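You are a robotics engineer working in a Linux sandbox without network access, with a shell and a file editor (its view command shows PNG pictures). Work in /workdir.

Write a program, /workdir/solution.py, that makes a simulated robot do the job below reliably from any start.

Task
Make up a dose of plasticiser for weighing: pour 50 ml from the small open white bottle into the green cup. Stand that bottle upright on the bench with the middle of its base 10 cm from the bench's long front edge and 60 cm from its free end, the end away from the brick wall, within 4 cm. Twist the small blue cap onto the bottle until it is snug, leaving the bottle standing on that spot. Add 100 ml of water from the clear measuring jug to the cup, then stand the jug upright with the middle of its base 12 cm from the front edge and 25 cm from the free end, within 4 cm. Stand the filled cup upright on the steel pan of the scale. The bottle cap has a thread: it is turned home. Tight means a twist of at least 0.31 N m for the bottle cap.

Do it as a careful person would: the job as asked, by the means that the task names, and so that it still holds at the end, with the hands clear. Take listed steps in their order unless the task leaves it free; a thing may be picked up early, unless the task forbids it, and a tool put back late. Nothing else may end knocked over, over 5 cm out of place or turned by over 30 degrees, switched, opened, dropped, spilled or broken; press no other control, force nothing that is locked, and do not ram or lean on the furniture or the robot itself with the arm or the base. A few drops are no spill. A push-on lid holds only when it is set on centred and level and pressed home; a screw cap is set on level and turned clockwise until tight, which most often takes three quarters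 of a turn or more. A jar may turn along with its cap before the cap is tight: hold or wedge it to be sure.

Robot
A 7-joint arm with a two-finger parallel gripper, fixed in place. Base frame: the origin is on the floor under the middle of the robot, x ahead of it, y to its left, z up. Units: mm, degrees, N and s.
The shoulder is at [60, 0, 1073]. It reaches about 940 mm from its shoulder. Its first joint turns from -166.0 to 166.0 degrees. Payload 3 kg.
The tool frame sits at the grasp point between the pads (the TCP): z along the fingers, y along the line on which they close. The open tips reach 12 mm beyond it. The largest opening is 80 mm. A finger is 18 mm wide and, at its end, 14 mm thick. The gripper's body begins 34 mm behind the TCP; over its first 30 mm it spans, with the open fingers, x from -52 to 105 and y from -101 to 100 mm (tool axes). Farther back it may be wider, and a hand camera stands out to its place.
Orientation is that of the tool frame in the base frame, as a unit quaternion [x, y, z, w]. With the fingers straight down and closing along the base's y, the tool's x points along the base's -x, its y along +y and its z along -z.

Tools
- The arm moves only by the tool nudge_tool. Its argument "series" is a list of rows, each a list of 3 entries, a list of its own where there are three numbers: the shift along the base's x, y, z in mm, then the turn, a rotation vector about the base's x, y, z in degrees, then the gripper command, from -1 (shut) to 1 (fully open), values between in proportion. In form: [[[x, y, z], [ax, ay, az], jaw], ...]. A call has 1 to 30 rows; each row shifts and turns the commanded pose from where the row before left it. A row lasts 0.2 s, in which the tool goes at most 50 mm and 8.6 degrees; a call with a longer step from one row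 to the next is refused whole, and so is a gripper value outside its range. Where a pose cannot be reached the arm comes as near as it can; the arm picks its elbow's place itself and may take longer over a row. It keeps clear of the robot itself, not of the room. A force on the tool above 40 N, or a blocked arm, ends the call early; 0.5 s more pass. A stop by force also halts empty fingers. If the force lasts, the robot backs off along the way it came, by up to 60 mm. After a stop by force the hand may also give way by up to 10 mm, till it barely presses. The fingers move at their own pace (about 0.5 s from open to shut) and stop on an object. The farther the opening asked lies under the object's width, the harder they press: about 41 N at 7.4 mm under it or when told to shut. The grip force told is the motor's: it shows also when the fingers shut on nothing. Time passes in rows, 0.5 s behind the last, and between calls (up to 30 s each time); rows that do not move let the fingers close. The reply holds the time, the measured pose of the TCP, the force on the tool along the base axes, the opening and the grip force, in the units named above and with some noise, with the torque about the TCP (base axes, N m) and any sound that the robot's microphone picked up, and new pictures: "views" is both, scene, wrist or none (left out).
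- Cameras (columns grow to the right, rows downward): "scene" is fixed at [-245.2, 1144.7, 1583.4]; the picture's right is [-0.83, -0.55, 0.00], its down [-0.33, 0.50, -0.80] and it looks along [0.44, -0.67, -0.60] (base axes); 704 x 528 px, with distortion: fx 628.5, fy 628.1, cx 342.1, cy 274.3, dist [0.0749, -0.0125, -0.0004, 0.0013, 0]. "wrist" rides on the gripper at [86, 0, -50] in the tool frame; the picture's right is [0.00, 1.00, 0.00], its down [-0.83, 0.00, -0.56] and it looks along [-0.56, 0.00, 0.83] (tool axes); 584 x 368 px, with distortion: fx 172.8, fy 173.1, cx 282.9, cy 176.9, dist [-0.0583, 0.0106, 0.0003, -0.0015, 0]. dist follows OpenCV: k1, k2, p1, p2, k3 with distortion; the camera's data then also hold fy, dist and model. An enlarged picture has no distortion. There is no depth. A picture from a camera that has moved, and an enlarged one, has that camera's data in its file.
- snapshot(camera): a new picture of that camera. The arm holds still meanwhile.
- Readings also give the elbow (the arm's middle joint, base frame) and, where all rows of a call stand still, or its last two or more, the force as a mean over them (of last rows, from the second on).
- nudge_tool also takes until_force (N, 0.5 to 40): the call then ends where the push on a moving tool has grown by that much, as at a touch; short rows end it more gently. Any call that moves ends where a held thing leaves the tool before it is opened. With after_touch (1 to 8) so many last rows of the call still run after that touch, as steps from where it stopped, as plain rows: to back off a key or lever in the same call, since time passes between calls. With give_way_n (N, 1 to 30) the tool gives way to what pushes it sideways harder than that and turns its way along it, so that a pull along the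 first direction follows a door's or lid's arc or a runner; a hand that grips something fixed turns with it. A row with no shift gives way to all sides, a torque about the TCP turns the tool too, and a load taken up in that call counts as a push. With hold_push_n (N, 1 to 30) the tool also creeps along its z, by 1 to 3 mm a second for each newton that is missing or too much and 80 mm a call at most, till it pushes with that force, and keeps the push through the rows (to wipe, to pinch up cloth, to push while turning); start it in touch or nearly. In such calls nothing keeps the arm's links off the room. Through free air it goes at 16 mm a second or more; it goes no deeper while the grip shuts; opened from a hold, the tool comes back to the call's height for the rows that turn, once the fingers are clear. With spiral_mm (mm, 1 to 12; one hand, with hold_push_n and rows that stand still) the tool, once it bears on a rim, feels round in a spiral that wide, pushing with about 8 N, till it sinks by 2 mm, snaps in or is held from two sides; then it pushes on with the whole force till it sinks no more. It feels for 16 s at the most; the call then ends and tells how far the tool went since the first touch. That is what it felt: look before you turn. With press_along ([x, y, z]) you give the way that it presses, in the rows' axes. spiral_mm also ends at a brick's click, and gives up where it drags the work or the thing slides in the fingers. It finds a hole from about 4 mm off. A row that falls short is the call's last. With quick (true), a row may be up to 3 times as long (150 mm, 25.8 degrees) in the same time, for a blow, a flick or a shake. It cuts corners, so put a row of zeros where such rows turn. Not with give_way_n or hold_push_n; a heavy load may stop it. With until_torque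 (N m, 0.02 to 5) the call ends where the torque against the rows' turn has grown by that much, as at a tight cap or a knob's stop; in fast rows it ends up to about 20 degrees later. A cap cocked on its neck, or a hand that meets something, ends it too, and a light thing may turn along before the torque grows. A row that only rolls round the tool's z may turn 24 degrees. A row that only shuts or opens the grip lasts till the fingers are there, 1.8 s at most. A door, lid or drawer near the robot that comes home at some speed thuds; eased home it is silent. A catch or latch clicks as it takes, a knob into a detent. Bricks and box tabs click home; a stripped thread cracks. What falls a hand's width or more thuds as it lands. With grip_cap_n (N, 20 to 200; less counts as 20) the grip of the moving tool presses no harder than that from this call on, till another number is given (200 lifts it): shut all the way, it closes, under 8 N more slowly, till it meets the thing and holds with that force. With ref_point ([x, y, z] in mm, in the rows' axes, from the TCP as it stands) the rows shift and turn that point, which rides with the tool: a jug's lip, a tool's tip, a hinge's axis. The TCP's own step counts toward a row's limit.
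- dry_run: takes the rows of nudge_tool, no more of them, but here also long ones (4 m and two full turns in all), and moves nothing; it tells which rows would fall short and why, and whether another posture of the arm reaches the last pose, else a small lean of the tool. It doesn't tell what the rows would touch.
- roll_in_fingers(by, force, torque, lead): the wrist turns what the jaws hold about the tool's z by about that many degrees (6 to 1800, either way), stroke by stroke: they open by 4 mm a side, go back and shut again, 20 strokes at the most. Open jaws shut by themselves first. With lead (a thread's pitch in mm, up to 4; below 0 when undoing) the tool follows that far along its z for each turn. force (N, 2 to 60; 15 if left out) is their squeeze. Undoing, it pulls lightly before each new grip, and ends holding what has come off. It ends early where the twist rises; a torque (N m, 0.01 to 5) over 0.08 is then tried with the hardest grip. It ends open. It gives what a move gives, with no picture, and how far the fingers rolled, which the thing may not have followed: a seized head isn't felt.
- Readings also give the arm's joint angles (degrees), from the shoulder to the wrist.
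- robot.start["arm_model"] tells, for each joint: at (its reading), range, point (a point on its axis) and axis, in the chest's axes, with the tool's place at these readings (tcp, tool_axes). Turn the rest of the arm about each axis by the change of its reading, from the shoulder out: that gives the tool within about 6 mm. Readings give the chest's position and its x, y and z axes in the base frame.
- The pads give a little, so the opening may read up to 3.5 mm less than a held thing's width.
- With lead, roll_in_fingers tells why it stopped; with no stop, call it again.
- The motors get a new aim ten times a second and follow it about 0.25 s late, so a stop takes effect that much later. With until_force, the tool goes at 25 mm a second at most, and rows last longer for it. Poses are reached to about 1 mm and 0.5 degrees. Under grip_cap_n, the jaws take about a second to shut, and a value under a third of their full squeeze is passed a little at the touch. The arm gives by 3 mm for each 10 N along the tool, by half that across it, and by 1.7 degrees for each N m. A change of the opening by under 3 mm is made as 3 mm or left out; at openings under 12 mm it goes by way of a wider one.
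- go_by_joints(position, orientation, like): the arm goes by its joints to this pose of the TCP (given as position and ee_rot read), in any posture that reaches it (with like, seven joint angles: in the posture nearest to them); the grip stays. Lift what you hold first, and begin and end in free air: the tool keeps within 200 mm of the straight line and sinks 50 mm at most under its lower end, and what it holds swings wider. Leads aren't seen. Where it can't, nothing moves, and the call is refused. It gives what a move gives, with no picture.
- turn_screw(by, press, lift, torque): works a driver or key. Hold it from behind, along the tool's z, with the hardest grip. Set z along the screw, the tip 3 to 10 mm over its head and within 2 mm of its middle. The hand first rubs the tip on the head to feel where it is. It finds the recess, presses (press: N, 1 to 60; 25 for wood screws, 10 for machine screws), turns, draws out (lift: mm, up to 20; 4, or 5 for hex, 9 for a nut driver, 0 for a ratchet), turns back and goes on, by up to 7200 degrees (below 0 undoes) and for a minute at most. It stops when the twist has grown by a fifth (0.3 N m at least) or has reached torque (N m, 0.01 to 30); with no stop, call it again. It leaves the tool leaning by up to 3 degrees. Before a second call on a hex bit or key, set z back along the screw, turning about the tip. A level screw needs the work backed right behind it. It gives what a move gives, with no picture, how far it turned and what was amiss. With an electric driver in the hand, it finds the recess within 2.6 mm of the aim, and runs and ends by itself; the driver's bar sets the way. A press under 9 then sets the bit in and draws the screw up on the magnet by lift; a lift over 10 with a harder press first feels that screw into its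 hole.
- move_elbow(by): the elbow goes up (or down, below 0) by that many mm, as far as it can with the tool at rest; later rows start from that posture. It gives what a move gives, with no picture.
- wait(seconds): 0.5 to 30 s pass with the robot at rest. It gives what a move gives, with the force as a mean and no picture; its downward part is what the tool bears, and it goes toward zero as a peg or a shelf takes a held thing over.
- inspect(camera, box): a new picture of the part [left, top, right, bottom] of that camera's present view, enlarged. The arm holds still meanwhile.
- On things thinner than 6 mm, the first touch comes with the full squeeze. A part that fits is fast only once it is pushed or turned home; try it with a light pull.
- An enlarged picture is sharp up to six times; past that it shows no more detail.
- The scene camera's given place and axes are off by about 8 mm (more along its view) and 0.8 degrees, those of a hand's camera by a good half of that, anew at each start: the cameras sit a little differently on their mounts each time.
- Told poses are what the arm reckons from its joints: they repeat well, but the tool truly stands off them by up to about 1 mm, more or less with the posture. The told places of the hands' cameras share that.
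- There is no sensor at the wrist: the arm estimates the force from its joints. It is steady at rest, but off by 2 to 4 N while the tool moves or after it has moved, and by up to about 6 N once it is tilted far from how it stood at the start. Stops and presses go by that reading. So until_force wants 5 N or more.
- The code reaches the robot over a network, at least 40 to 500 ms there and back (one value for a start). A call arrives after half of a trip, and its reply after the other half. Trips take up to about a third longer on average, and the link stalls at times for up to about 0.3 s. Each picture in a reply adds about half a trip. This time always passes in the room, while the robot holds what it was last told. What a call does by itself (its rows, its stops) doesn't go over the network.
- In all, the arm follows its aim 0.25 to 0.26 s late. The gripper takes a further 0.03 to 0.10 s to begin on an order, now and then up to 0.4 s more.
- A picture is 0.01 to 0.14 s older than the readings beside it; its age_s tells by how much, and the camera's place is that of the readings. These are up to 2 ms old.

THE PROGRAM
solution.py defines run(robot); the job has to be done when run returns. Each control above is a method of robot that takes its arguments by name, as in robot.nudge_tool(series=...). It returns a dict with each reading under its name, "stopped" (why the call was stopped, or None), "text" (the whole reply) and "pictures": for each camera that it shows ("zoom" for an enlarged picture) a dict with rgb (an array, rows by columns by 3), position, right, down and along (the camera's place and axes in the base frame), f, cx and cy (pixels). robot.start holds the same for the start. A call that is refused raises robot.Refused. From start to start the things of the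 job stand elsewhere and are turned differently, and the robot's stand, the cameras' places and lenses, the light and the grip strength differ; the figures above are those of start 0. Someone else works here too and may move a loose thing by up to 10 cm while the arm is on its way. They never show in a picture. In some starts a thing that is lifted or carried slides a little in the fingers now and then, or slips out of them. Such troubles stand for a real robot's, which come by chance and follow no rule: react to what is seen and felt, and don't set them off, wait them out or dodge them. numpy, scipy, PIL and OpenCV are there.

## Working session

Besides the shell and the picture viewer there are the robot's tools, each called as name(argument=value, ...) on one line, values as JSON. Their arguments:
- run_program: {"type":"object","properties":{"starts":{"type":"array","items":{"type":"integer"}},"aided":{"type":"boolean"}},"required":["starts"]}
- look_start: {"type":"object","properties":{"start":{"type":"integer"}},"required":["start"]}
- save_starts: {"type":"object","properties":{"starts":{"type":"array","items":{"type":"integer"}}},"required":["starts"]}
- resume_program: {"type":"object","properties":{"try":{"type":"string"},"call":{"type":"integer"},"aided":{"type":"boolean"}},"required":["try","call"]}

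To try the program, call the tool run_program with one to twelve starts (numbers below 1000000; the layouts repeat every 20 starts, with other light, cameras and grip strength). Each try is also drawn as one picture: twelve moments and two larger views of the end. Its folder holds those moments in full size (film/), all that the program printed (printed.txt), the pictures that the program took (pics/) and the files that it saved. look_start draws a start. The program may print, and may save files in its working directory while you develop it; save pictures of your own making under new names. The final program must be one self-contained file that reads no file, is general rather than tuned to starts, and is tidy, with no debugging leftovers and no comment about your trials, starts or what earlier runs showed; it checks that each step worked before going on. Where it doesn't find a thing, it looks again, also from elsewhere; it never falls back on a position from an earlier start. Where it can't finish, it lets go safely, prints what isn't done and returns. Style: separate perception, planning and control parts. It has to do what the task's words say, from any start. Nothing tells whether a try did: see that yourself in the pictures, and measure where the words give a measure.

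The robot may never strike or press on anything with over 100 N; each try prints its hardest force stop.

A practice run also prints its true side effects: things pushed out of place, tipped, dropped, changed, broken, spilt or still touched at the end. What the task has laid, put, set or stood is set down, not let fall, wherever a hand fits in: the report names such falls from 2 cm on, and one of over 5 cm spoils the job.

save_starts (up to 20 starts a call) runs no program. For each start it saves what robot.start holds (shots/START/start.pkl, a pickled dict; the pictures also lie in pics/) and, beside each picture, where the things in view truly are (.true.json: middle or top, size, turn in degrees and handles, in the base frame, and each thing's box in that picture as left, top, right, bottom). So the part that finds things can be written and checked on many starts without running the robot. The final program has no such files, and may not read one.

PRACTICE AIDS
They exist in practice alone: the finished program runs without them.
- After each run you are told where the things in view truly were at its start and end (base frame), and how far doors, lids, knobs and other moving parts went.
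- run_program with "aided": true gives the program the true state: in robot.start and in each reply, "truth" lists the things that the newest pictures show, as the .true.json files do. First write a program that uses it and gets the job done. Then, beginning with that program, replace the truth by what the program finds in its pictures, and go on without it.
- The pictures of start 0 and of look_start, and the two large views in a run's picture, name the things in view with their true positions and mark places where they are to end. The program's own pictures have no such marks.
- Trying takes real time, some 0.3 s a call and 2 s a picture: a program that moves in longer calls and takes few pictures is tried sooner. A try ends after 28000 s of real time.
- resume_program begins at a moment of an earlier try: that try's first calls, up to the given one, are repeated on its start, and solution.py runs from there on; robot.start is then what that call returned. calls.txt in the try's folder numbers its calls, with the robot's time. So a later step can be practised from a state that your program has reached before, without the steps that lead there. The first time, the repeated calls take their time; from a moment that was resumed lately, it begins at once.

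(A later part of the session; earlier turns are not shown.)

```bash
cd /workdir; cat src/26_close.py src/30_plan.py
```

```text
# ---- close looks: what the hand holds, the bottle's mouth, the level in the cup

CUP_FLOOR = 2.5                     # the inner floor's height
CUP_INNER = (36.5, 0.153)           # the inner radius there, and its growth with height


def mouth_edges():
    ring = circle(1.0, 72)
    return [Edge("light", (MOUTH_RADIUS - 1.0) * ring + HEIGHT["bottle"] * UP, -ring, 0.5)]


def fit_mouth(view, foot):
    """The bottle's foot as its mouth shows it, and the support for that."""
    key, rating = np.r_[foot, 0.0, 0.0], 0.0
    for width, step, count in ((1.2, 0.8, 7), (0.6, 0.25, 3)):
        key, rating = best_of(lambda keys: support(view, mouth_edges(), stance(keys), width),
                              key, [step, step, 0, 0, 0], count, 2)
    return key[:3], rating


def fit_held(view, name, tool, held):
    """A held thing's pose in the tool, allowing for a slide or turn on the pads, and the support for it."""
    def slid(tried):
        return np.array([pose([x, y, z], [0.0, turn, 0.0]) for x, y, z, turn in tried]) @ held

    best, rating = np.zeros(4), 0.0
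    for width, steps, count in ((3.0, [3.0, 0.0, 3.0, 2.5], 4), (1.5, [1.0, 0.7, 1.0, 1.0], 2), (0.8, [0.4, 0.3, 0.4, 0.4], 2)):
        edges = edges_of(name, view, tool @ slid([best])[0])[:1]
        if name == "bottle":
            edges = [Edge("light", edges[0].points, edges[0].outward, 0.4, signed=False)] + mouth_edges()
        width = max(width, 2.0 * (name == "jug"))
        best, rating = best_of(lambda tried: support(view, edges, tool @ slid(tried), width), best, steps, count, 2)
    return slid([best])[0], rating


def cup_volume(level):
    depth = max(level - CUP_FLOOR, 0.0)
    low, high = CUP_INNER[0], CUP_INNER[0] + CUP_INNER[1] * depth
    return np.pi * depth * (low * low + low * high + high * high) / 3000.0


def wall_chart(view, cup, channel):
    """The cup's far inner wall, unrolled: (heights, a column of the channel for each way round)."""
    heights = np.arange(CUP_FLOOR - 6.0, 70.0, 0.1)
    ways = heading(bearing(cup - view.eye) + np.arange(-50.0, 50.1, 2.0))
    radii = CUP_INNER[0] + CUP_INNER[1] * (heights - CUP_FLOOR)
    return heights, view.sample(channel, cup + radii[:, None, None] * ways + heights[:, None, None] * UP)


def read_level(view, cup):
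    """How high the liquid stands in the cup; its floor's height if none shows."""
    heights, chart = wall_chart(view, cup, "green")
    span = 12
    rise = np.nan_to_num(chart[2 * span:] - chart[:-2 * span])
    steepest = rise.argmax(0)
    sharp = rise.max(0) > 0.25
    if sharp.mean() < 0.4:
        return CUP_FLOOR
    return float(np.median(heights[steepest[sharp] + span]))


# ======================================================================================
# Planning
# ======================================================================================

LINKS = ((0, 333, 0), (0, 0, -90), (0, 316, 90), (82.5, 0, 90), (-82.5, 384, -90), (0, 0, 90), (88, 0, 90))
JOINT_SIGN = np.array([1, 1, 1, -1, 1, -1, 1.0])
JOINT_ZERO = np.radians([0, 0, 0, 0, 0, 180, 45])
JOINT_RANGE = np.radians([[-164, 164], [-99, 99], [-164, 164], [6, 174], [-164, 164], [-33, 179], [-209, 119]])
ARM_FOOT = np.array([60.0, 0.0, 740.0])
STAND_POLE = np.array([-160.0, 170.0])
WRIST_TO_TCP = pose([0, 0, 207], [0, 0, 135])
WRIST_CAMERA = pose([86, 0, -50], [0, -34.3, 0]) @ pose(turn=[0, 0, 90])

# Balls (x, y, z, radius) that cover the arm, by the frame that carries them; frame 7 is the tool.
ARM_BALLS = {
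    2: [[0, 0, -90, 65], [82, 45, 0, 62]],
    3: [[0, 0, 45, 62], [-82, 90, 0, 62]],
    4: [[0, 0, -220, 60], [0, 65, -140, 45], [0, 90, -70, 42], [0, 80, 0, 54], [0, 20, 0, 54]],
    5: [[0, 0, 0, 56], [88, 35, 0, 50], [88, -15, 0, 50]],
    6: [[0, 0, 75, 48], [45, 45, 82, 32]],
}
HAND_BALLS = np.array([[x, y, z, 22.0] for x in (-11, 11) for y in (-81, -40, 0, 40, 81) for z in (-55, -90)]
                      + [[86, 0, -55, 24], [52, 0, -78, 16], [-35, 0, -75, 20]], float)
FINGER_BALLS = np.array([[0, 7, 3, 10], [0, 10, -12, 11], [0, 15, -26, 13]], float)

GOOD_JOINT_MARGIN = 20.0
GOOD_CLEARANCE = 25.0
LEAST_SAFETY = 0.12


def chain(joints):
    """Frames of the seven links and the tool for a batch of postures: (n, 8, 4, 4)."""
    angles = np.atleast_2d(joints) * JOINT_SIGN + JOINT_ZERO
    frames = np.empty((len(angles), 8, 4, 4))
    frame = pose(ARM_FOOT)
    for index, (reach, rise, twist) in enumerate(LINKS):
        ct, st = np.cos(np.radians(twist)), np.sin(np.radians(twist))
        c, s = np.cos(angles[:, index]), np.sin(angles[:, index])
        link = np.zeros((len(angles), 4, 4))
        link[:, 0, 0], link[:, 0, 1], link[:, 0, 3] = c, -s, reach
        link[:, 1, 0], link[:, 1, 1], link[:, 1, 2], link[:, 1, 3] = s * ct, c * ct, -st, -st * rise
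        link[:, 2, 0], link[:, 2, 1], link[:, 2, 2], link[:, 2, 3] = s * st, c * st, ct, ct * rise
        link[:, 3, 3] = 1.0
        frame = frames[:, index] = frame @ link
    frames[:, 7] = frame @ WRIST_TO_TCP
    return frames


def step_toward(joints, targets, damping=1e-4):
    """One least-motion step of each posture toward its tool pose, and the miss before it."""
    frames = chain(joints)
    tool = frames[:, 7]
    axes = frames[:, :7, :3, 2] * JOINT_SIGN[:, None]
    levers = (tool[:, None, :3, 3] - frames[:, :7, :3, 3]) / 1000.0
    columns = np.concatenate([np.cross(axes, levers), axes], 2)
    miss = np.concatenate([(targets[..., :3, 3] - tool[:, :3, 3]) / 1000.0,
                           np.radians(turn_between(tool, targets))], 1)
    gram = np.swapaxes(columns, 1, 2) @ columns + damping * np.eye(6)
    step = (columns @ np.linalg.solve(gram, miss[..., None]))[..., 0]
    step *= np.minimum(1.0, 0.5 / (np.abs(step).max(1, keepdims=True) + 1e-9))
    return joints + step, np.linalg.norm(miss, axis=1)


def joint_margin(joints):
    return np.degrees(np.minimum(joints - JOINT_RANGE[:, 0], JOINT_RANGE[:, 1] - joints).min(-1))


def postures(targets):
    """Different elbow-up postures that reach these tool poses: (index of the pose, joints)."""
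    seeds = np.radians([[swing, 10, -swing, 110, roll, 70, 0] for swing in (-45, 0, 45) for roll in (-100, 0, 100)])
    index = np.repeat(np.arange(len(targets)), len(seeds))
    joints = np.tile(seeds, (len(targets), 1))
    offset = targets[index, :3, 3] - 207.0 * targets[index, :3, 2] - ARM_FOOT
    joints[:, 0] += np.arctan2(offset[:, 1], offset[:, 0])
    across = np.swapaxes(chain(joints)[:, 7, :3, :3], 1, 2) @ targets[index, :3, :3]
    joints[:, 6] += np.arctan2(across[:, 1, 0] - across[:, 0, 1], across[:, 0, 0] + across[:, 1, 1])
    for _ in range(25):
        joints, miss = step_toward(joints, targets[index], 1e-3)
    middle = JOINT_RANGE.mean(1)
    joints = middle + np.radians(wrap(np.degrees(joints - middle)))
    kept = []
    for i in np.flatnonzero((miss < 2e-3) & (joint_margin(joints) > 3.0) & (np.abs(joints[:, 2]) < 1.5)):
        if all(index[i] != index[k] or np.abs(joints[i] - joints[k]).max() > 0.4 for k in kept[-len(seeds):]):
            kept.append(i)
    return index[kept], joints[kept]


def body_balls(name):
    """Balls that cover a thing, in its own frame."""
    outline = OUTLINE[name]
    balls = []
    for height in np.linspace(12.0, max(HEIGHT[name] - 12.0, 12.0), max(1, int(HEIGHT[name] / 35))):
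        radius = np.interp(height, outline[:, 1], outline[:, 0])
        balls += [[x, y, height, 14.0] for x, y, _ in circle(radius - 12.0, 8)]
    if name == "jug":
        balls += [[-96.0, 0, height, 12.0] for height in (37, 70, 100, 128)] + [[JUG_SPOUT - 10, 0, 137, 11.0]]
    return np.array(balls)


class Planner:
    """Rates tool paths by how the arm would follow them, and finds safe ways through free air."""

    def __init__(self, scene):
        self.scene = scene

    def without(self, name):
        """A planner for when this thing has left its place."""
        scene = copy.copy(self.scene)
        scene.foot = {other: foot for other, foot in scene.foot.items() if other != name}
        return Planner(scene)

    def distance(self, points, ignore=()):
        """Distance of points from the furniture, the clutter and the job's things."""
        scene = self.scene
        result = np.hypot(*(points[..., :2] - STAND_POLE).T).T - 50.0
        if scene.bench is None:
            return np.minimum(result, points[..., 2] - BENCH_Z - 200.0)
        local = scene.bench.local(points)
        far = 1e4
        if scene.pan is None:
            boxes = [(-far, far, 250.0, far, 110.0), (-far, far, 450.0, far, 300.0), (-far, far, 640.0, far, 425.0)]
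        else:
            u, v, _ = scene.bench.local(scene.pan)
            boxes = [(-far, far, v - 300, far, 60.0),            # the row of bricks and tools
                     (u - 130, u + 45, v - 297, far, 86.0),      # the brush in that row
                     (u - 165, u + 165, v - 205, far, 106.0),    # the scale
                     (u + 175, far, v - 90, far, 300.0),         # the pump and the control box
                     (-far, u - 180, v + 60, far, 275.0),        # the spray bottle
                     (-far, far, v + 115, far, 425.0)]           # the scale's display
        boxes.append((-far, -300.0, -far, far, far))             # the rack beyond the free end
        if "bench" not in ignore:
            boxes.append((0.0, far, 0.0, far, 0.0))
        for u0, u1, v0, v1, top in boxes:
            du = np.maximum(np.maximum(u0 - local[..., 0], local[..., 0] - u1), 0.0)
            dv = np.maximum(np.maximum(v0 - local[..., 1], local[..., 1] - v1), 0.0)
            dz = np.maximum(local[..., 2] - top, 0.0)
            result = np.minimum(result, np.sqrt(du * du + dv * dv + dz * dz))
        for name, foot in scene.foot.items():
            if name in ignore:
                continue
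            posts = [(foot, OUTLINE[name], HEIGHT[name] + (6.0 if name == "bottle" else 0.0))]
            if name == "jug":
                spout = heading(scene.yaw[name])
                posts += [(foot - 92.0 * spout, np.array([[13.0, 0.0]]), JUG_HANDLE_Z[1]),
                          (foot + 50.0 * spout, np.array([[0.0, 110.0], [21.0, 145.0]]), HEIGHT[name])]
            for centre, outline, top in posts:
                offset = points - centre
                side = np.hypot(offset[..., 0], offset[..., 1]) - np.interp(offset[..., 2], outline[:, 1], outline[:, 0])
                result = np.minimum(result, np.hypot(np.maximum(side, 0.0), np.maximum(offset[..., 2] - top, 0.0)))
        return result

    def clearance(self, joints, opening, load=None, touching=()):
        """Least room round the arm, hand and load; hand and load may touch what is named."""
        frames = chain(joints)

        def placed(frame, balls):
            balls = np.asarray(balls, float)
            return balls[:, :3] @ np.swapaxes(frames[:, frame, :3, :3], 1, 2) + frames[:, None, frame, :3, 3], balls[:, 3]

        def from_own_body(centres):
            offset = centres - ARM_FOOT
            return np.hypot(np.hypot(offset[..., 0], offset[..., 1]), np.maximum(offset[..., 2] - 350.0, 0.0)) - 115.0

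        held = tuple(name for name in touching if name not in ("bench", "pan"))
        fingers = FINGER_BALLS + [0.0, opening / 2, 0.0, 0.0]
        groups = [(frame, balls, ()) for frame, balls in ARM_BALLS.items()]
        groups += [(7, HAND_BALLS, held), (7, np.vstack([fingers, fingers * [1, -1, 1, 1]]), touching)]
        if load is not None:
            groups.append((7, load, touching))
        room = np.full(len(frames), np.inf)
        for frame, balls, ignore in groups:
            centres, radii = placed(frame, balls)
            distance = self.distance(centres, ignore)
            if frame >= 5:
                distance = np.minimum(distance, from_own_body(centres))
            room = np.minimum(room, (distance - radii).min(1))
        return room

    def follow(self, joints, paths, opening, load=None, touching=()):
        """Let each posture follow its path (n, steps, 4, 4). Gives safety (1 is ample), end joints, travel."""
        joints = np.array(np.atleast_2d(joints))
        safety, travel = np.ones(len(joints)), np.zeros(len(joints))
        for step in range(paths.shape[1]):
            live = np.flatnonzero(safety > -1.0)
            if not len(live):
                break
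            now = joints[live]
            for _ in range(3):
                now, miss = step_toward(now, paths[live, step])
            stride = np.degrees(np.abs(now - joints[live]).max(1))
            safety[live] = np.min([safety[live], joint_margin(now) / GOOD_JOINT_MARGIN,
                                   (np.degrees(now[:, 3]) - 30.0) / GOOD_JOINT_MARGIN,
                                   self.clearance(now, opening, load, touching) / GOOD_CLEARANCE,
                                   (40.0 - stride) / 20.0, np.where(miss < 4e-3, 1.0, -2.0)], axis=0)
            joints[live] = now
            travel[live] += stride
        return safety, joints, travel

    def sweep(self, start, ends, opening, load=None):
        """Safety of straight moves in joint space from one posture to each of several."""
        ends = np.atleast_2d(ends)
        shares = np.linspace(0.0, 1.0, 25)[1:, None, None]
        way = (start + shares * (ends - start)).reshape(-1, 7)
        room = self.clearance(way, opening, load).reshape(len(shares), -1).min(0)
        return np.minimum(1.0, room / min(GOOD_CLEARANCE, max(self.clearance(start, opening, load)[0], 5.0)))

    def way(self, start, end, opening):
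        """Postures to pass through from one posture to another, or None."""
        if self.sweep(start, end, opening)[0] > 0.95:
            return [end]
        vias = np.array([(1 - share) * start + share * end for share in (0.25, 0.5, 0.75)
                         for _ in range(6)])
        vias[:, 1] -= np.radians(np.tile([10, 20, 30, 10, 20, 0], 3))
        vias[:, 3] -= np.radians(np.tile([10, 20, 30, 30, 45, 20], 3))
        safety = np.minimum(self.sweep(start, vias, opening), self.sweep(end, vias, opening))
        safety[joint_margin(vias) < 3.0] = -1.0
        best = int(np.argmax(safety))
        return [vias[best], end] if safety[best] > 0.6 else None

    def best_way(self, start, ends, merits, opening):
        """Which of these postures to take, by their merit and the way there: (index, way) or None."""
        costs = np.degrees(np.abs(ends - start) * [1, 1, 1, 1, 1, 1, 0.3]).max(1) / 600.0
        for index in np.argsort(costs - merits)[:8]:
            way = self.way(start, ends[index], opening) if merits[index] > LEAST_SAFETY else None
            if way is not None:
                return index, way
        return None

    def way_to_view(self, start, camera, target, opening, unlike=()):
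        """A way to a posture with the hand's camera at one point and aimed at another, or None."""
        yaws = np.arange(0.0, 360.0, 20.0)
        index, ends = postures(np.array([view_pose(camera, target, yaw) for yaw in yaws]))
        if not len(index):
            return None
        merits = np.min([np.ones(len(ends)), joint_margin(ends) / GOOD_JOINT_MARGIN,
                         self.clearance(ends, opening) / GOOD_CLEARANCE], axis=0)
        for yaw in unlike:
            merits *= 1.0 - 0.3 * np.cos(np.radians(yaws[index] - yaw) / 2) ** 4
        choice = self.best_way(start, ends, merits, opening)
        return choice and choice[1]


def view_pose(camera, target, yaw):
    """The tool's pose that aims the hand's camera at a target, the picture's down being toward yaw."""
    return aimed_pose(camera, target - camera, heading(yaw)) @ pose(turn=[0, 0, -90]) @ np.linalg.inv(WRIST_CAMERA)


def key_path(keys, held, step=35.0, turn=9.0):
    """Tool paths (n, steps, 4, 4) that take a held thing through key stances (n, keys, 5)."""
    keys = np.asarray(keys, float)
    pieces = []
    for index in range(keys.shape[1] - 1):
        change = keys[:, index + 1] - keys[:, index]
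        count = max(np.linalg.norm(change[:, :3], axis=1).max() / step, np.abs(change[:, 3:]).max() / turn)
        shares = np.linspace(0.0, 1.0, int(np.ceil(count + 1e-6)) + 1)[1:, None]
        pieces.append(keys[:, index, None] + shares * change[:, None])
    return stance(np.concatenate(pieces, 1)) @ np.linalg.inv(held)


def load_balls(name, held):
    balls = body_balls(name)
    return np.column_stack([carried(held, balls[:, :3]), balls[:, 3]])
```

```bash
cd /workdir; cat src/35_manoeuvre.py src/40_control.py
```

```text
# ---- grips, and the ways that the held things take

LIP = {"bottle": 16.0, "jug": JUG_SPOUT}
POUR_TILTS = {"bottle": (44.0, 96.0), "jug": (40.0, 86.0)}      # from where the lip is kept over the cup; the most
CARRY_HEIGHT = 115.0
GAUGE_HEIGHT = 330.0                # of the camera
YAW_STEP = 15.0

# A way to take a thing up: how good it is, the grip, the thing's yaw, the posture at the hover, where it is to go.
Plan = collections.namedtuple("Plan", "merit grip yaw hover goal")


class Grip:
    """A way to hold a thing: the tool's pose and its way in, both in the thing's frame."""

    def __init__(self, name, tool, way_in, opening, gap, gauges=()):
        self.name = name
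        self.held = np.linalg.inv(tool)
        self.way_in = np.array(way_in, float)       # offsets from the grasp, the farthest first
        self.opening = opening                      # on the way in
        self.gap = gap                              # least and most opening that means a hold
        self.gauges = gauges                        # (tilt, offset of the cup from the camera) with a free view

    def tool_at(self, key, offset=(0.0, 0.0, 0.0)):
        return stance(key) @ pose(offset) @ np.linalg.inv(self.held)

    def entry(self, keys, step=30.0):
        """Tool paths from the hover to the grasp for things at these stances."""
        corners = np.vstack([self.way_in, np.zeros(3)])
        offsets = [corners[:1]] + [np.linspace(a, b, int(np.linalg.norm(b - a) / step) + 2)[1:]
                                   for a, b in zip(corners, corners[1:])]
        return np.stack([self.tool_at(keys, offset) for offset in np.vstack(offsets)], -3)

    def rate(self, planner, joints, keys, touching=()):
        """How the arm would follow as it carries the thing through key stances."""
        return planner.without(self.name).follow(joints, key_path(keys, self.held), np.mean(self.gap),
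                                                 load_balls(self.name, self.held), touching)


def bottle_grip():
    """Round the body, from the side; the bottle pours away from the hand."""
    return Grip("bottle", aimed_pose([-7.0, 0.0, 80.0], [1.0, 0.0, -0.2126], UP), [[-70, 0, 120], [-70, 0, 0]],
                80.0, (62.0, 74.0), [(44.0, np.array([0.0, side * 160.0, 0.0])) for side in (-1, 1)])


def rim_grip(name, angle, side, slant=0.0, depth=12.0):
    """A pinch of the wall from above, at this angle round the rim, the hand slanted along the wall."""
    (low, _), (high, height) = OUTLINE[name]
    lean = (high - low) / height
    outward, along = heading(angle), side * heading(angle + 90.0)
    tool = aimed_pose((high - 1.0 - lean * depth) * outward + (height - depth) * UP, -UP - lean * outward, along)
    tool = tool @ pose(turn=[0.0, slant, 0.0])
    back = -tool[:3, 2]
    return Grip(name, tool, [100.0 * back + 30.0 * outward * (name == "cup"), 35.0 * back], 30.0, (0.6, 7.0),
                [(0.0, 145.0 * outward - 40.0 * along)])


def cap_grip():
    return Grip("cap", aimed_pose([0.0, 0.0, 13.5], -UP, heading(0.0)), [[0, 0, 90], [0, 0, 35]], 58.0, (33.0, 40.0))


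def upright_key(foot, yaw, lift=0.0):
    return np.r_[foot + lift * UP, yaw, 0.0]


def merit_of(safety, travel):
    return safety - travel / 3000.0


def entries(planner, grip, keys, lift):
    """Ways to take a thing up from these stances: (index of the stance, hover posture, safety, lifted posture)."""
    keys = np.array(keys)
    paths = grip.entry(keys)
    index, hover = postures(paths[:, 0])
    if not len(index):
        return index, hover, np.zeros(0), hover
    safety, joints, _ = planner.follow(hover, paths[index], grip.opening, touching=(grip.name, "bench"))
    lifts = np.stack([keys[index], keys[index] + [0.0, 0.0, lift, 0.0, 0.0]], 1)
    lift_safety, joints, _ = planner.follow(joints, key_path(lifts, grip.held), grip.opening, touching=(grip.name, "bench"))
    return index, hover, np.minimum(safety, lift_safety), joints


def safest(safety, joints, keep):
    """Indices of the few safest postures."""
    order = np.argsort(-safety - joint_margin(joints) / 1000.0)[:keep]
    return order[safety[order] >= safety[order[0]] - 0.25]


def transfers(key, goal, yaw, height):
    """Key stances from where a thing is held to just over its goal: straight, coming down early, and bowed."""
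    top = max(key[2], BENCH_Z + height)
    start, end, over = np.r_[key[:2], top, key[3:]], np.r_[goal[:2], top, yaw, 0.0], upright_key(goal, yaw, 30.0)
    middle = (start + end) / 2.0
    bow = np.r_[130.0 * heading(bearing(middle[:3] - ARM_FOOT)), 0.0, 0.0]
    return [[key, start, np.r_[middle[:4], 0.0], end, over],
            [key, start, middle, np.r_[(middle[:3] + end[:3]) / 2.0, end[3:]], over],
            [key, start, middle + bow, end, over]]


def placings(planner, grip, joints, keys, goal, height):
    """For each posture and stance the best way to put the held thing down: (merits, key stances)."""
    turns = np.arange(-150.0, 151.0, YAW_STEP * 2)
    paths = np.array([path for key in keys for turn in turns for path in transfers(key, goal, key[3] + turn, height)])
    index = np.repeat(np.arange(len(keys)), len(paths) // len(keys))
    safety, joints, travel = grip.rate(planner, joints[index], paths)
    yaws = paths[:, -1, 3]
    stands = np.array([upright_key(goal, yaw) for yaw in yaws])
    leave = planner.without(grip.name).follow(joints, grip.entry(stands)[:, ::-1], grip.opening, touching=("bench",))[0]
    if grip.name == "jug":
        handles = goal - JUG_HANDLE[1] * heading(yaws) + 40.0 * UP
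        leave = np.minimum(leave, planner.distance(handles, ("jug", "bench")) / 60.0)
    merit = merit_of(np.minimum(safety, leave), travel).reshape(len(keys), -1)
    return merit.max(1), paths[np.arange(len(keys)) * merit.shape[1] + merit.argmax(1)]


# ---- pouring

def pour_key(name, cup, yaw, tilt):
    """The stance that holds the lip as low over the cup as the vessel's side allows."""
    height = HEIGHT[name]
    heights = np.linspace(0.0, height, 60)
    radii = np.interp(heights, OUTLINE[name][:, 1], OUTLINE[name][:, 0])
    radii = np.maximum(radii, LIP[name] - 0.6 * (height - heights))
    c, s = np.cos(np.radians(tilt)), np.sin(np.radians(tilt))
    ahead, above = radii * c + heights * s, heights * c - radii * s
    back = 12.0 + ahead[-1]
    outside = np.maximum(back - ahead - OUTLINE["cup"][-1, 0], 0.0)
    room = 18.0
    needed = HEIGHT["cup"] + np.sqrt(np.maximum(room ** 2 - outside ** 2, 0.0)) - above
    lift = max(needed[outside < room].max(), 30.0 - above.min())
    return np.r_[cup - back * heading(yaw) + lift * UP, yaw, tilt]


class Pouring:
    """The stances of a vessel that pours into the cup, and the search for good headings for them."""

    def __init__(self, planner, grip, goal):
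        self.planner, self.grip, self.goal = planner, grip, goal
        self.low, self.high = POUR_TILTS[grip.name]

    @property
    def cup(self):
        return self.planner.scene.foot["cup"]

    def gauge_key(self, yaw, side):
        """The stance from which the camera looks past the vessel into the cup."""
        tilt, offset = self.grip.gauges[side]
        key = np.array([0.0, 0.0, 0.0, yaw, tilt])
        camera = (self.grip.tool_at(key) @ WRIST_CAMERA)[:3, 3]
        key[:3] = self.cup + GAUGE_HEIGHT * UP - carried(pose(turn=[0, 0, yaw]), offset) - camera
        return key

    def to_gauge(self, key, yaw, side):
        gauge = self.gauge_key(yaw, side)
        return [key, np.r_[key[:2], max(key[2], gauge[2]), key[3:]], gauge]

    def tilting(self, yaw, start, end, count=None):
        tilts = np.linspace(start, end, count or int(abs(end - start) / 6.0) + 2)
        return [pour_key(self.grip.name, self.cup, yaw, tilt) for tilt in tilts]

    def dip(self, yaw, side, tilt):
        """From the gauging stance to pouring at this tilt."""
        gauge, keys = self.gauge_key(yaw, side), self.tilting(yaw, self.low, tilt)
        return [gauge, np.r_[keys[0][:2], max(gauge[2], keys[0][2]), keys[0][3:]]] + keys

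    def headings(self, joints, keys, keep=12):
        """The best of all ways on from these postures and stances: (merit, which of them, yaw, side)."""
        options = list(itertools.product(range(len(keys)), np.arange(-180.0, 181.0, YAW_STEP), range(len(self.grip.gauges))))
        options = [(i, keys[i, 3] + turn, side) for i, turn, side in options]
        safety, joints, travel = self.grip.rate(self.planner, joints[[i for i, _, _ in options]],
                                                [self.to_gauge(keys[i], yaw, side) for i, yaw, side in options])
        good = np.flatnonzero(safety >= min(safety.max(), LEAST_SAFETY))
        dip_safety, _, dip_travel = self.grip.rate(self.planner, joints[good],
                                                   [self.dip(*options[i][1:], self.high) for i in good], ("cup",))
        merit = merit_of(np.minimum(safety[good], dip_safety), travel[good] + dip_travel)
        best = np.argsort(-merit)[:keep]
        gauges = np.array([self.gauge_key(*options[i][1:]) for i in good[best]])
        merit = np.minimum(merit[best], 0.1 + placings(self.planner, self.grip, joints[good[best]], gauges,
                                                       self.goal, CARRY_HEIGHT)[0])
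        return (merit.max(),) + options[good[best[np.argmax(merit)]]]

    def pickings(self, yaws):
        """The best way to pick the vessel up with one of these yaws: (merit, yaw, posture at the hover)."""
        foot = self.planner.scene.foot[self.grip.name]
        index, hover, safety, joints = entries(self.planner, self.grip, [upright_key(foot, yaw) for yaw in yaws], CARRY_HEIGHT)
        if not len(index):
            return -np.inf, 0.0, None
        good = safest(safety, joints, 10)
        merit, which, _, _ = self.headings(joints[good], np.array([upright_key(foot, yaws[i], CARRY_HEIGHT) for i in index[good]]))
        return min(merit, safety[good[which]]), yaws[index[good[which]]], hover[good[which]]


def vessel_plans(planner, name, goal):
    """Ways to take up a vessel for pouring."""
    if name == "bottle":
        options = [(bottle_grip(), np.arange(0.0, 360.0, YAW_STEP))]
    else:
        options = [(rim_grip(name, side * angle, side), [planner.scene.yaw[name]]) for angle in (90.0, 135.0) for side in (1, -1)]
    plans = []
    for grip, yaws in options:
        merit, yaw, hover = Pouring(planner, grip, goal).pickings(yaws)
        plans.append(Plan(merit, grip, yaw, hover, goal))
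    return plans


# ---- the cup and the cap

CUP_CARRY_HEIGHT = 200.0
CAP_CARRY_HEIGHT = 215.0
STROKE = (-125.0, 25.0)             # the last joint's angles between which the cap is turned


def cup_plans(planner, goals):
    """Ways to take up the cup for one of these goals, the first liked best."""
    foot, yaws = planner.scene.foot["cup"], np.arange(0.0, 360.0, 20.0)
    plans = []
    for slant, side in itertools.product((0.0, 20.0), (1, -1)):
        grip = rim_grip("cup", 0.0, side, slant)
        index, hover, safety, joints = entries(planner, grip, [upright_key(foot, yaw) for yaw in yaws], CUP_CARRY_HEIGHT)
        if not len(index):
            continue
        good = safest(safety, joints, 24)
        keys = np.array([upright_key(foot, yaws[i], CUP_CARRY_HEIGHT) for i in index[good]])
        for goal in goals:
            merit = np.minimum(safety[good], placings(planner, grip, joints[good], keys, goal, CUP_CARRY_HEIGHT)[0])
            best = good[np.argmax(merit)]
            liking = 1.0 - slant / 70.0 - np.linalg.norm(goal - goals[0]) / 200.0
            plans.append(Plan(merit.max() * liking, grip, yaws[index[best]], hover[best], goal))
            if merit.max() > 0.9:
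                break
        if max(plan.merit for plan in plans) > 0.72:
            break
    return plans


def cap_plans(planner):
    """Ways to take up the cap that leave room for a second grip a quarter turn on."""
    foot, yaws, grip = planner.scene.foot["cap"], np.arange(0.0, 360.0, YAW_STEP), cap_grip()
    index, hover, safety, joints = entries(planner, grip, [upright_key(foot, yaw) for yaw in yaws], 25.0)
    if not len(index):
        return []
    keys = [[upright_key(foot, yaws[i] + turn, lift) for turn, lift in ((0, 25), (90, 25), (90, 0), (90, 60))]
            for i in index]
    turn_safety, joints, _ = planner.follow(joints, key_path(keys, grip.held), grip.opening, touching=("cap", "bench"))
    merit = np.minimum(safety, turn_safety) - np.abs(np.degrees(joints[:, 6]) - np.mean(STROKE)) / 1000.0
    return [Plan(merit[i], grip, yaws[index[i]], hover[i], None) for i in np.argsort(-merit)[:4]]


def free_spot(planner, name, spot):
    """The place near a spot that leaves a thing room: (place, room)."""
    places = spot + np.vstack([np.zeros((1, 3))] + [circle(radius, 16) for radius in (7.0, 14.0, 21.0)])
    balls = body_balls(name)[:8 * max(1, int(HEIGHT[name] / 35))]
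    room = (planner.distance(places[:, None] + balls[:, :3], (name, "bench")) - balls[:, 3]).min(1)
    best = np.argmax(np.minimum(room, 35.0) - 0.5 * np.linalg.norm(places - spot, axis=1))
    return places[best], room[best]


# ======================================================================================
# Control
# ======================================================================================

OPEN = 80.0
SHUT = 0.0


class Arm:
    """Moves the tool along paths and keeps track of the commanded pose."""

    def __init__(self, robot):
        self.robot = robot
        self.reading = robot.start
        self.aim = self.tool
        self.opening = robot.start["finger_gap"] if robot.start["gripper_force"] < 5.0 else SHUT

    @property
    def tool(self):
        return pose(self.reading["position"], Rotation.from_quat(self.reading["ee_rot"]).as_rotvec(degrees=True))

    @property
    def joints(self):
        return np.radians(self.reading["joint angles"])

    @property
    def gap(self):
        return self.reading["finger_gap"]

    def send(self, poses, **options):
        """One row for each pose. Gives why the call ended early, or None."""
        jaw = float(np.clip(self.opening / 40.0 - 1.0, -1.0, 1.0))
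        before = np.concatenate([self.aim[None], poses[:-1]])
        shifts, turns = poses[:, :3, 3] - before[:, :3, 3], turn_between(before, poses)
        rows = [[shift.round(3).tolist(), turn.round(3).tolist(), jaw] for shift, turn in zip(shifts, turns)]
        self.reading = self.robot.nudge_tool(series=rows, **options)
        cut = self.reading["stopped"] or ("out of reach" if "out of reach" in self.reading["text"] else None)
        self.aim = self.tool if cut or "hold_push_n" in options else poses[-1].copy()
        return cut

    def glide(self, path, speed=150.0, turn_speed=30.0):
        """Follow a path with a soft start and stop."""
        path = np.concatenate([self.aim[None], np.reshape(path, (-1, 4, 4))])
        spans = np.maximum(np.linalg.norm(np.diff(path[:, :3, 3], axis=0), axis=1) / speed,
                           np.linalg.norm(turn_between(path[:-1], path[1:]), axis=1) / turn_speed)
        clock = np.concatenate([[0.0], np.cumsum(spans + 1e-6)])
        calls = int(np.ceil(clock[-1] / 5.4))
        count = int(np.ceil(clock[-1] / calls / 0.2)) + (2 if clock[-1] > 0.3 else 0)
        weights = np.minimum(1.0, np.minimum(np.arange(1, count + 1), np.arange(count, 0, -1)) / 3.0)
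        for call in range(calls):
            times = (call + np.cumsum(weights) / weights.sum()) * clock[-1] / calls
            place = np.interp(times, clock, np.arange(len(path)))
            piece = np.minimum(place.astype(int), len(path) - 2)
            cut = self.send(blend(path[piece], path[piece + 1], place - piece))
            if cut:
                raise Trouble(f"a move was cut short ({cut})")

    def shift(self, offset, speed=100.0):
        self.glide(pose(offset) @ self.aim, speed)

    def press(self, offset, force=6.0, step=2.0):
        """Creep along an offset until the tool meets something; tells whether it did."""
        count = int(np.clip(np.ceil(np.linalg.norm(offset) / step), 1, 30))
        path = blend(self.aim, pose(offset) @ self.aim, np.arange(1, count + 1) / count)
        return self.send(path, until_force=force) is not None

    def grip(self, opening, **options):
        self.opening = opening
        self.send(np.stack([self.aim] * 2), **options)

    def swing(self, way):
        """Go by the joints through these postures, in hops short enough to stay on the planned way."""
        for end in way:
            start = self.joints
            hops = int(np.ceil(np.abs(end - start).max() / np.radians(70.0) + 1e-6))
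            for hop in range(1, hops + 1):
                joints = start + (end - start) * hop / hops
                target = chain(joints)[0, 7]
                self.reading = self.robot.go_by_joints(
                    position=target[:3, 3].tolist(), like=np.degrees(joints).tolist(),
                    orientation=Rotation.from_matrix(target[:3, :3]).as_quat().tolist())
                self.aim = self.tool
                if self.reading["stopped"]:
                    raise Trouble(f"a move was cut short ({self.reading['stopped']})")

    def rest(self, seconds):
        self.reading = self.robot.wait(seconds=float(seconds))
```

```bash
cd /workdir; cat src/45_observer.py src/50_job.py
```

```text
class Observer:
    """Takes the hand's camera to where it can see, and keeps the scene up to date."""

    LOOK_HEIGHT = 370.0
    ALONG_THE_BENCH = (250.0, 500.0, 750.0, 1000.0)

    def __init__(self, arm, planner):
        self.arm, self.planner, self.scene = arm, planner, planner.scene
        self.mount = Mount()
        self.camera = self.view_of(arm.robot.start["pictures"]["wrist"])
        self.in_tool = np.linalg.inv(arm.tool) @ self.camera.told
        self.yaws = []

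    def view_of(self, picture):
        return View(picture, self.mount, self.arm.tool, self.arm.gap)

    def wide(self):
        return self.view_of(self.arm.robot.snapshot(camera="wrist")["pictures"]["wrist"])

    def enlarged(self, low, high):
        size = np.array(self.camera.hidden.shape[::-1])
        half = np.clip((np.clip(high, 0, size) - np.clip(low, 0, size)) / 2.0, size / 12.0, size / 2.0)
        middle = np.clip((np.clip(high, 0, size) + np.clip(low, 0, size)) / 2.0, half, size - half)
        box = np.round(np.r_[middle - half, middle + half]).astype(int).tolist()
        return self.view_of(self.arm.robot.inspect(camera="wrist", box=box)["pictures"]["zoom"])

    def doubled(self):
        """The middle of the picture, twice as large."""
        size = np.array(self.camera.hidden.shape[::-1])
        return self.enlarged(size * 0.24, size * 0.74)

    def close_up(self, points):
        self.camera.told = self.arm.tool @ self.in_tool
        pixels = self.camera.project(points)
        return self.enlarged(pixels.min(0) - 4.0, pixels.max(0) + 4.0)

    def close_up_of(self, name, foot, margin=16.0):
        extra = 40.0 * (name == "jug")
        return self.close_up(np.vstack([foot + circle(radius + margin + extra * (height > 0.0), 12) + height * UP
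                                        for radius, height in OUTLINE[name]]))

    def go_to_view(self, camera, target):
        """Aim the camera at a target, turned otherwise than for the last looks; tells whether it could."""
        way = self.planner.way_to_view(self.arm.joints, camera, target, self.arm.gap, self.yaws[-3:])
        if way is not None:
            self.arm.swing(way)
            self.yaws.append(bearing((self.arm.tool @ self.in_tool)[:3, 1]))
        return way is not None

    def go_over(self, place, height=LOOK_HEIGHT):
        """Look down on a place, from nearer to the robot if it must be."""
        inward = heading(bearing(ARM_FOOT - place))
        return any(self.go_to_view(place + (height + rise) * UP + back * inward, place)
                   for rise, back in ((0.0, 0.0), (0.0, 90.0), (60.0, -60.0), (0.0, 180.0)))

    # ---- the things of the job

    def confirm(self, name, foot, yaw=None, reach=8.0, held=None):
        """Take a close look where a thing should stand and note it if it does."""
        view = self.close_up_of(name, foot)
        if held is not None:
            view.hide(*held)
        foot, yaw, rating = fit_thing(view, name, foot, yaw, reach)
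        seen = rating > LEAST_SUPPORT[name] and (name != "bottle" or self.scene.capped or has_dark_mouth(view, foot))
        if seen:
            self.scene.foot[name], self.scene.yaw[name] = foot, yaw
        return seen

    def spot(self, name, view=None, held=None):
        """Seek a thing from where the arm is; tells whether it was seen."""
        scene = self.scene
        if name in scene.foot and self.confirm(name, scene.foot[name], held=held):
            return True
        view = view or self.wide()
        if held is not None:
            view.hide(*held)
        frame = scene.bench.frame if scene.bench else pose(BENCH_Z * UP)
        x, y, _ = carried(np.linalg.inv(frame), view.eye)
        ys = np.arange(10.0, 340.0, 2.0) if scene.bench else np.arange(y - 350.0, y + 350.0, 2.0)
        found = likely_feet(view, name, frame, np.arange(x - 350.0, x + 350.0, 2.0), ys)
        return any(self.confirm(name, foot, reach=12.0, held=held)
                   for foot, _, rating in found if rating > 0.6 * LEAST_SUPPORT[name])

    def locate(self, name):
        """Find a thing from above: where it was last seen, else anywhere along the bench."""
        scene = self.scene
        places = [scene.bench.point(u, 140.0) for u in self.ALONG_THE_BENCH]
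        if name in scene.foot:
            places = [scene.foot[name]] + sorted(places, key=lambda place: np.linalg.norm(place - scene.foot[name]))
        for place in places:
            if self.go_over(place) and self.spot(name):
                if np.linalg.norm(scene.foot[name] - place) < 60.0 or not self.go_over(scene.foot[name]) or self.spot(name):
                    return scene.foot[name]
        raise Trouble(f"the {name} is not to be seen")

    def check_others(self, name):
        """Follow up the other things in view that no longer stand where they stood."""
        view = self.wide()
        for other, foot in list(self.scene.foot.items()):
            shows = np.isfinite(view.sample("light", foot + circle(40.0, 8) + HEIGHT[other] * UP)).all()
            if other != name and shows and fit_thing(view, other, foot, self.scene.yaw.get(other))[2] < LEAST_SUPPORT[other]:
                self.spot(other, view)

    # ---- the first look round

    def find_cup(self):
        """Bring the camera over the cup, led by the start pictures or else by a look round."""
        level, span = pose(BENCH_Z * UP), np.arange(-900.0, 1000.0, 6.0)
        found = [each for view in (View(self.arm.robot.start["pictures"]["scene"]), self.camera)
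                 for each in likely_feet(view, "cup", level, span, span)]
        places = [foot for foot, _, rating in sorted(found, key=lambda each: -each[2])[:2] if rating > 0.4]
        around = bearing(self.arm.tool[:3, 3] - ARM_FOOT) + np.array([0.0, 50.0, -50.0, 100.0, -100.0])
        places += list(ARM_FOOT * [1.0, 1.0, 0.0] + BENCH_Z * UP + 430.0 * heading(around))
        for place in places:
            if self.go_over(place, 420.0) and self.spot("cup"):
                if np.linalg.norm(self.scene.foot["cup"] - place) < 100.0 or self.go_over(self.scene.foot["cup"], 420.0):
                    return
        raise Trouble("the cup is not to be seen")

    def find_bench(self):
        """Find the front edge from over the cup and follow it to the free end. Gives the pictures taken."""
        cup, views = self.scene.foot["cup"], []
        for _ in range(3):
            views += [self.doubled(), self.wide()]
            bench, rating = find_front(views[-1], cup)
            if rating > 0.4:
                break
            self.go_over(cup, 450.0)
        else:
            raise Trouble("the bench's front edge is not to be seen")
        self.scene.bench = Bench(bench.point(-900.0, 0.0), bench.yaw)
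        for along in (-260.0, -400.0, -150.0, -520.0):
            if self.go_over(bench.point(along, 140.0), 390.0):
                views += [self.doubled(), self.wide()]
                corner, rating = find_corner(views[-1:], bench)
                if rating > 0.53:
                    self.scene.bench = corner
                    return views
        raise Trouble("the bench's free end is not to be seen")

    def find_pan(self):
        bench = self.scene.bench
        for u, v, height in ((340.0, 260.0, 430.0), (450.0, 290.0, 440.0), (260.0, 230.0, 470.0)):
            if self.go_to_view(bench.point(u, v, height), bench.point(u, 520.0, PAN_Z - BENCH_Z)):
                pan, rating = find_pan([self.wide()], bench)
                if rating > 0.6:
                    self.scene.pan = pan
                    return
        raise Trouble("the scale's pan is not to be seen")

    def survey(self):
        """Find the bench, the pan and all things of the job, and learn how the camera sits."""
        scene = self.scene
        self.find_cup()
        views = self.find_bench()
        self.mount.learn(views[::2], scene.bench)
        self.spot("jug", views[-1])
        self.find_pan()
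        for u, height in ((760.0, 390.0), (580.0, 310.0)):
            if self.go_over(scene.bench.point(u, 130.0), height):
                views += [self.doubled(), self.wide()]
                self.mount.learn(views[-2:-1], scene.bench)
                for name in ("bottle", "cap"):
                    if name not in scene.foot:
                        self.spot(name, views[-1])
        scene.bench = refit_bench(views[1::2], scene.bench)
        for name in ("jug", "cap", "bottle"):
            if name not in scene.foot:
                self.locate(name)


# ======================================================================================
# The job
# ======================================================================================


class Lost(Trouble):
    """The thing is no longer in the fingers."""


class Handler:
    """Takes things up and puts them down, checking by eye and by touch."""

    def __init__(self, arm, observer, planner):
        self.arm, self.observer, self.planner, self.scene = arm, observer, planner, planner.scene
        self.grip = None        # how the hand holds something, if it does
        self.key = None         # that thing's stance

    def pick(self, name, planning):
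        """Find a thing, take it up in the best way that planning offers and give that plan."""
        for _ in range(5):
            self.observer.locate(name)
            self.observer.check_others(name)
            plans = [plan for plan in planning() if plan.hover is not None]
            choice = plans and self.planner.best_way(self.arm.joints, np.array([plan.hover for plan in plans]),
                                                     np.array([plan.merit for plan in plans]), self.arm.gap)
            if not choice:
                continue
            plan = plans[choice[0]]
            self.arm.grip(plan.grip.opening)
            self.arm.swing(choice[1])
            if self.take(plan.grip, plan.yaw):
                return plan
        raise Trouble(f"the {name} could not be taken up")

    def take(self, grip, yaw):
        """From the hover go in, grip and lift a little; back out if the thing has moved or isn't held."""
        arm, name = self.arm, grip.name
        planned, passed = self.scene.foot[name], []
        for offset in grip.way_in:
            passed.append(grip.tool_at(upright_key(self.scene.foot[name], yaw), offset))
            arm.glide(passed[-1], 120.0)
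            seen = self.observer.confirm(name, self.scene.foot[name], yaw if name == "jug" else None)
            if not seen or np.linalg.norm(self.scene.foot[name] - planned) > 9.0:
                break
            yaw = yaw + wrap(self.scene.yaw[name] - yaw) if name == "jug" else yaw
        else:
            key = upright_key(self.scene.foot[name], yaw)
            arm.glide(grip.tool_at(key, grip.way_in[-1]))
            if not arm.press(grip.tool_at(key)[:3, 3] - arm.aim[:3, 3], 9.0, 4.0) and self.close_on(grip, key):
                return True
            arm.grip(grip.opening)
        arm.glide(np.array(passed[::-1]), 120.0)
        return False

    def close_on(self, grip, key):
        """Shut the fingers and try the hold with a small lift."""
        self.arm.grip(SHUT)
        if not grip.gap[0] <= self.arm.gap <= grip.gap[1]:
            return False
        self.grip, self.key = grip, key
        try:
            self.carry([key + [0.0, 0.0, 12.0, 0.0, 0.0]], 30.0)
        except Lost:
            return False
        del self.scene.foot[grip.name]
        return True

    def carry(self, keys, speed=130.0, turn_speed=28.0):
        """Take the held thing through key stances."""
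        keys = np.array([self.key] + list(keys))
        try:
            self.arm.glide(key_path(keys[None], self.grip.held, 20.0, 4.0)[0], speed, turn_speed)
            self.key = keys[-1]
        except Trouble:
            self.key = key_of(self.arm.tool @ self.grip.held, self.key[3])
            raise
        finally:
            self.check_hold()

    def check_hold(self):
        if self.arm.gap < self.grip.gap[0]:
            name, self.grip = self.grip.name, None
            self.scene.foot[name] = np.r_[self.key[:2], BENCH_Z]
            raise Lost(f"the {name} slipped out of the fingers")

    @property
    def held(self):
        """The held thing's name and its present pose."""
        return self.grip.name, self.arm.tool @ self.grip.held

    def watch_hold(self):
        """Look how the thing sits in the fingers and allow for any slide. Tells whether it has slid."""
        name, frame = self.held
        top = [circle(radius + 14.0, 12) + height * UP for radius, height in OUTLINE[name][-2 - (name == "bottle"):]]
        view = self.observer.close_up(carried(frame, np.vstack(top[name in ("jug", "cup"):])))
        held, rating = fit_held(view, name, self.arm.tool, self.grip.held)
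        print("   held", name, round(rating, 2), (held @ np.linalg.inv(self.grip.held))[:3, 3].round(1), turn_between(self.grip.held, held).round(1))
        return False

    def put_down(self, goal, height):
        """Carry the held thing to a goal, set it down and draw the hand back."""
        arm, grip = self.arm, self.grip
        merits, paths = placings(self.planner, grip, arm.joints[None], self.key[None], goal, height)
        if merits[0] < 0.0:
            raise Trouble(f"there is no free way for the {grip.name}")
        self.carry(paths[0, 1:])
        self.watch_hold()
        self.set_down(goal[2])

    def set_down(self, level):
        """Lower the held thing until it stands, let go and draw the hand back."""
        arm, grip = self.arm, self.grip
        self.carry([np.r_[self.key[:2], level + 14.0, self.key[3], 0.0]], 50.0)
        if not arm.press(-30.0 * UP, 8.0, 1.5):
            raise Trouble(f"the {grip.name} found nothing to stand on")
        foot = np.r_[(arm.tool @ grip.held)[:2, 3], level]
        arm.grip(grip.opening)
        self.scene.foot[grip.name], self.scene.yaw[grip.name] = foot, self.key[3]
        self.grip = None
        turned = stance(upright_key(np.zeros(3), self.key[3]))
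        arm.glide(np.array([pose(carried(turned, offset)) @ arm.aim for offset in grip.way_in[::-1]]), 100.0)
```

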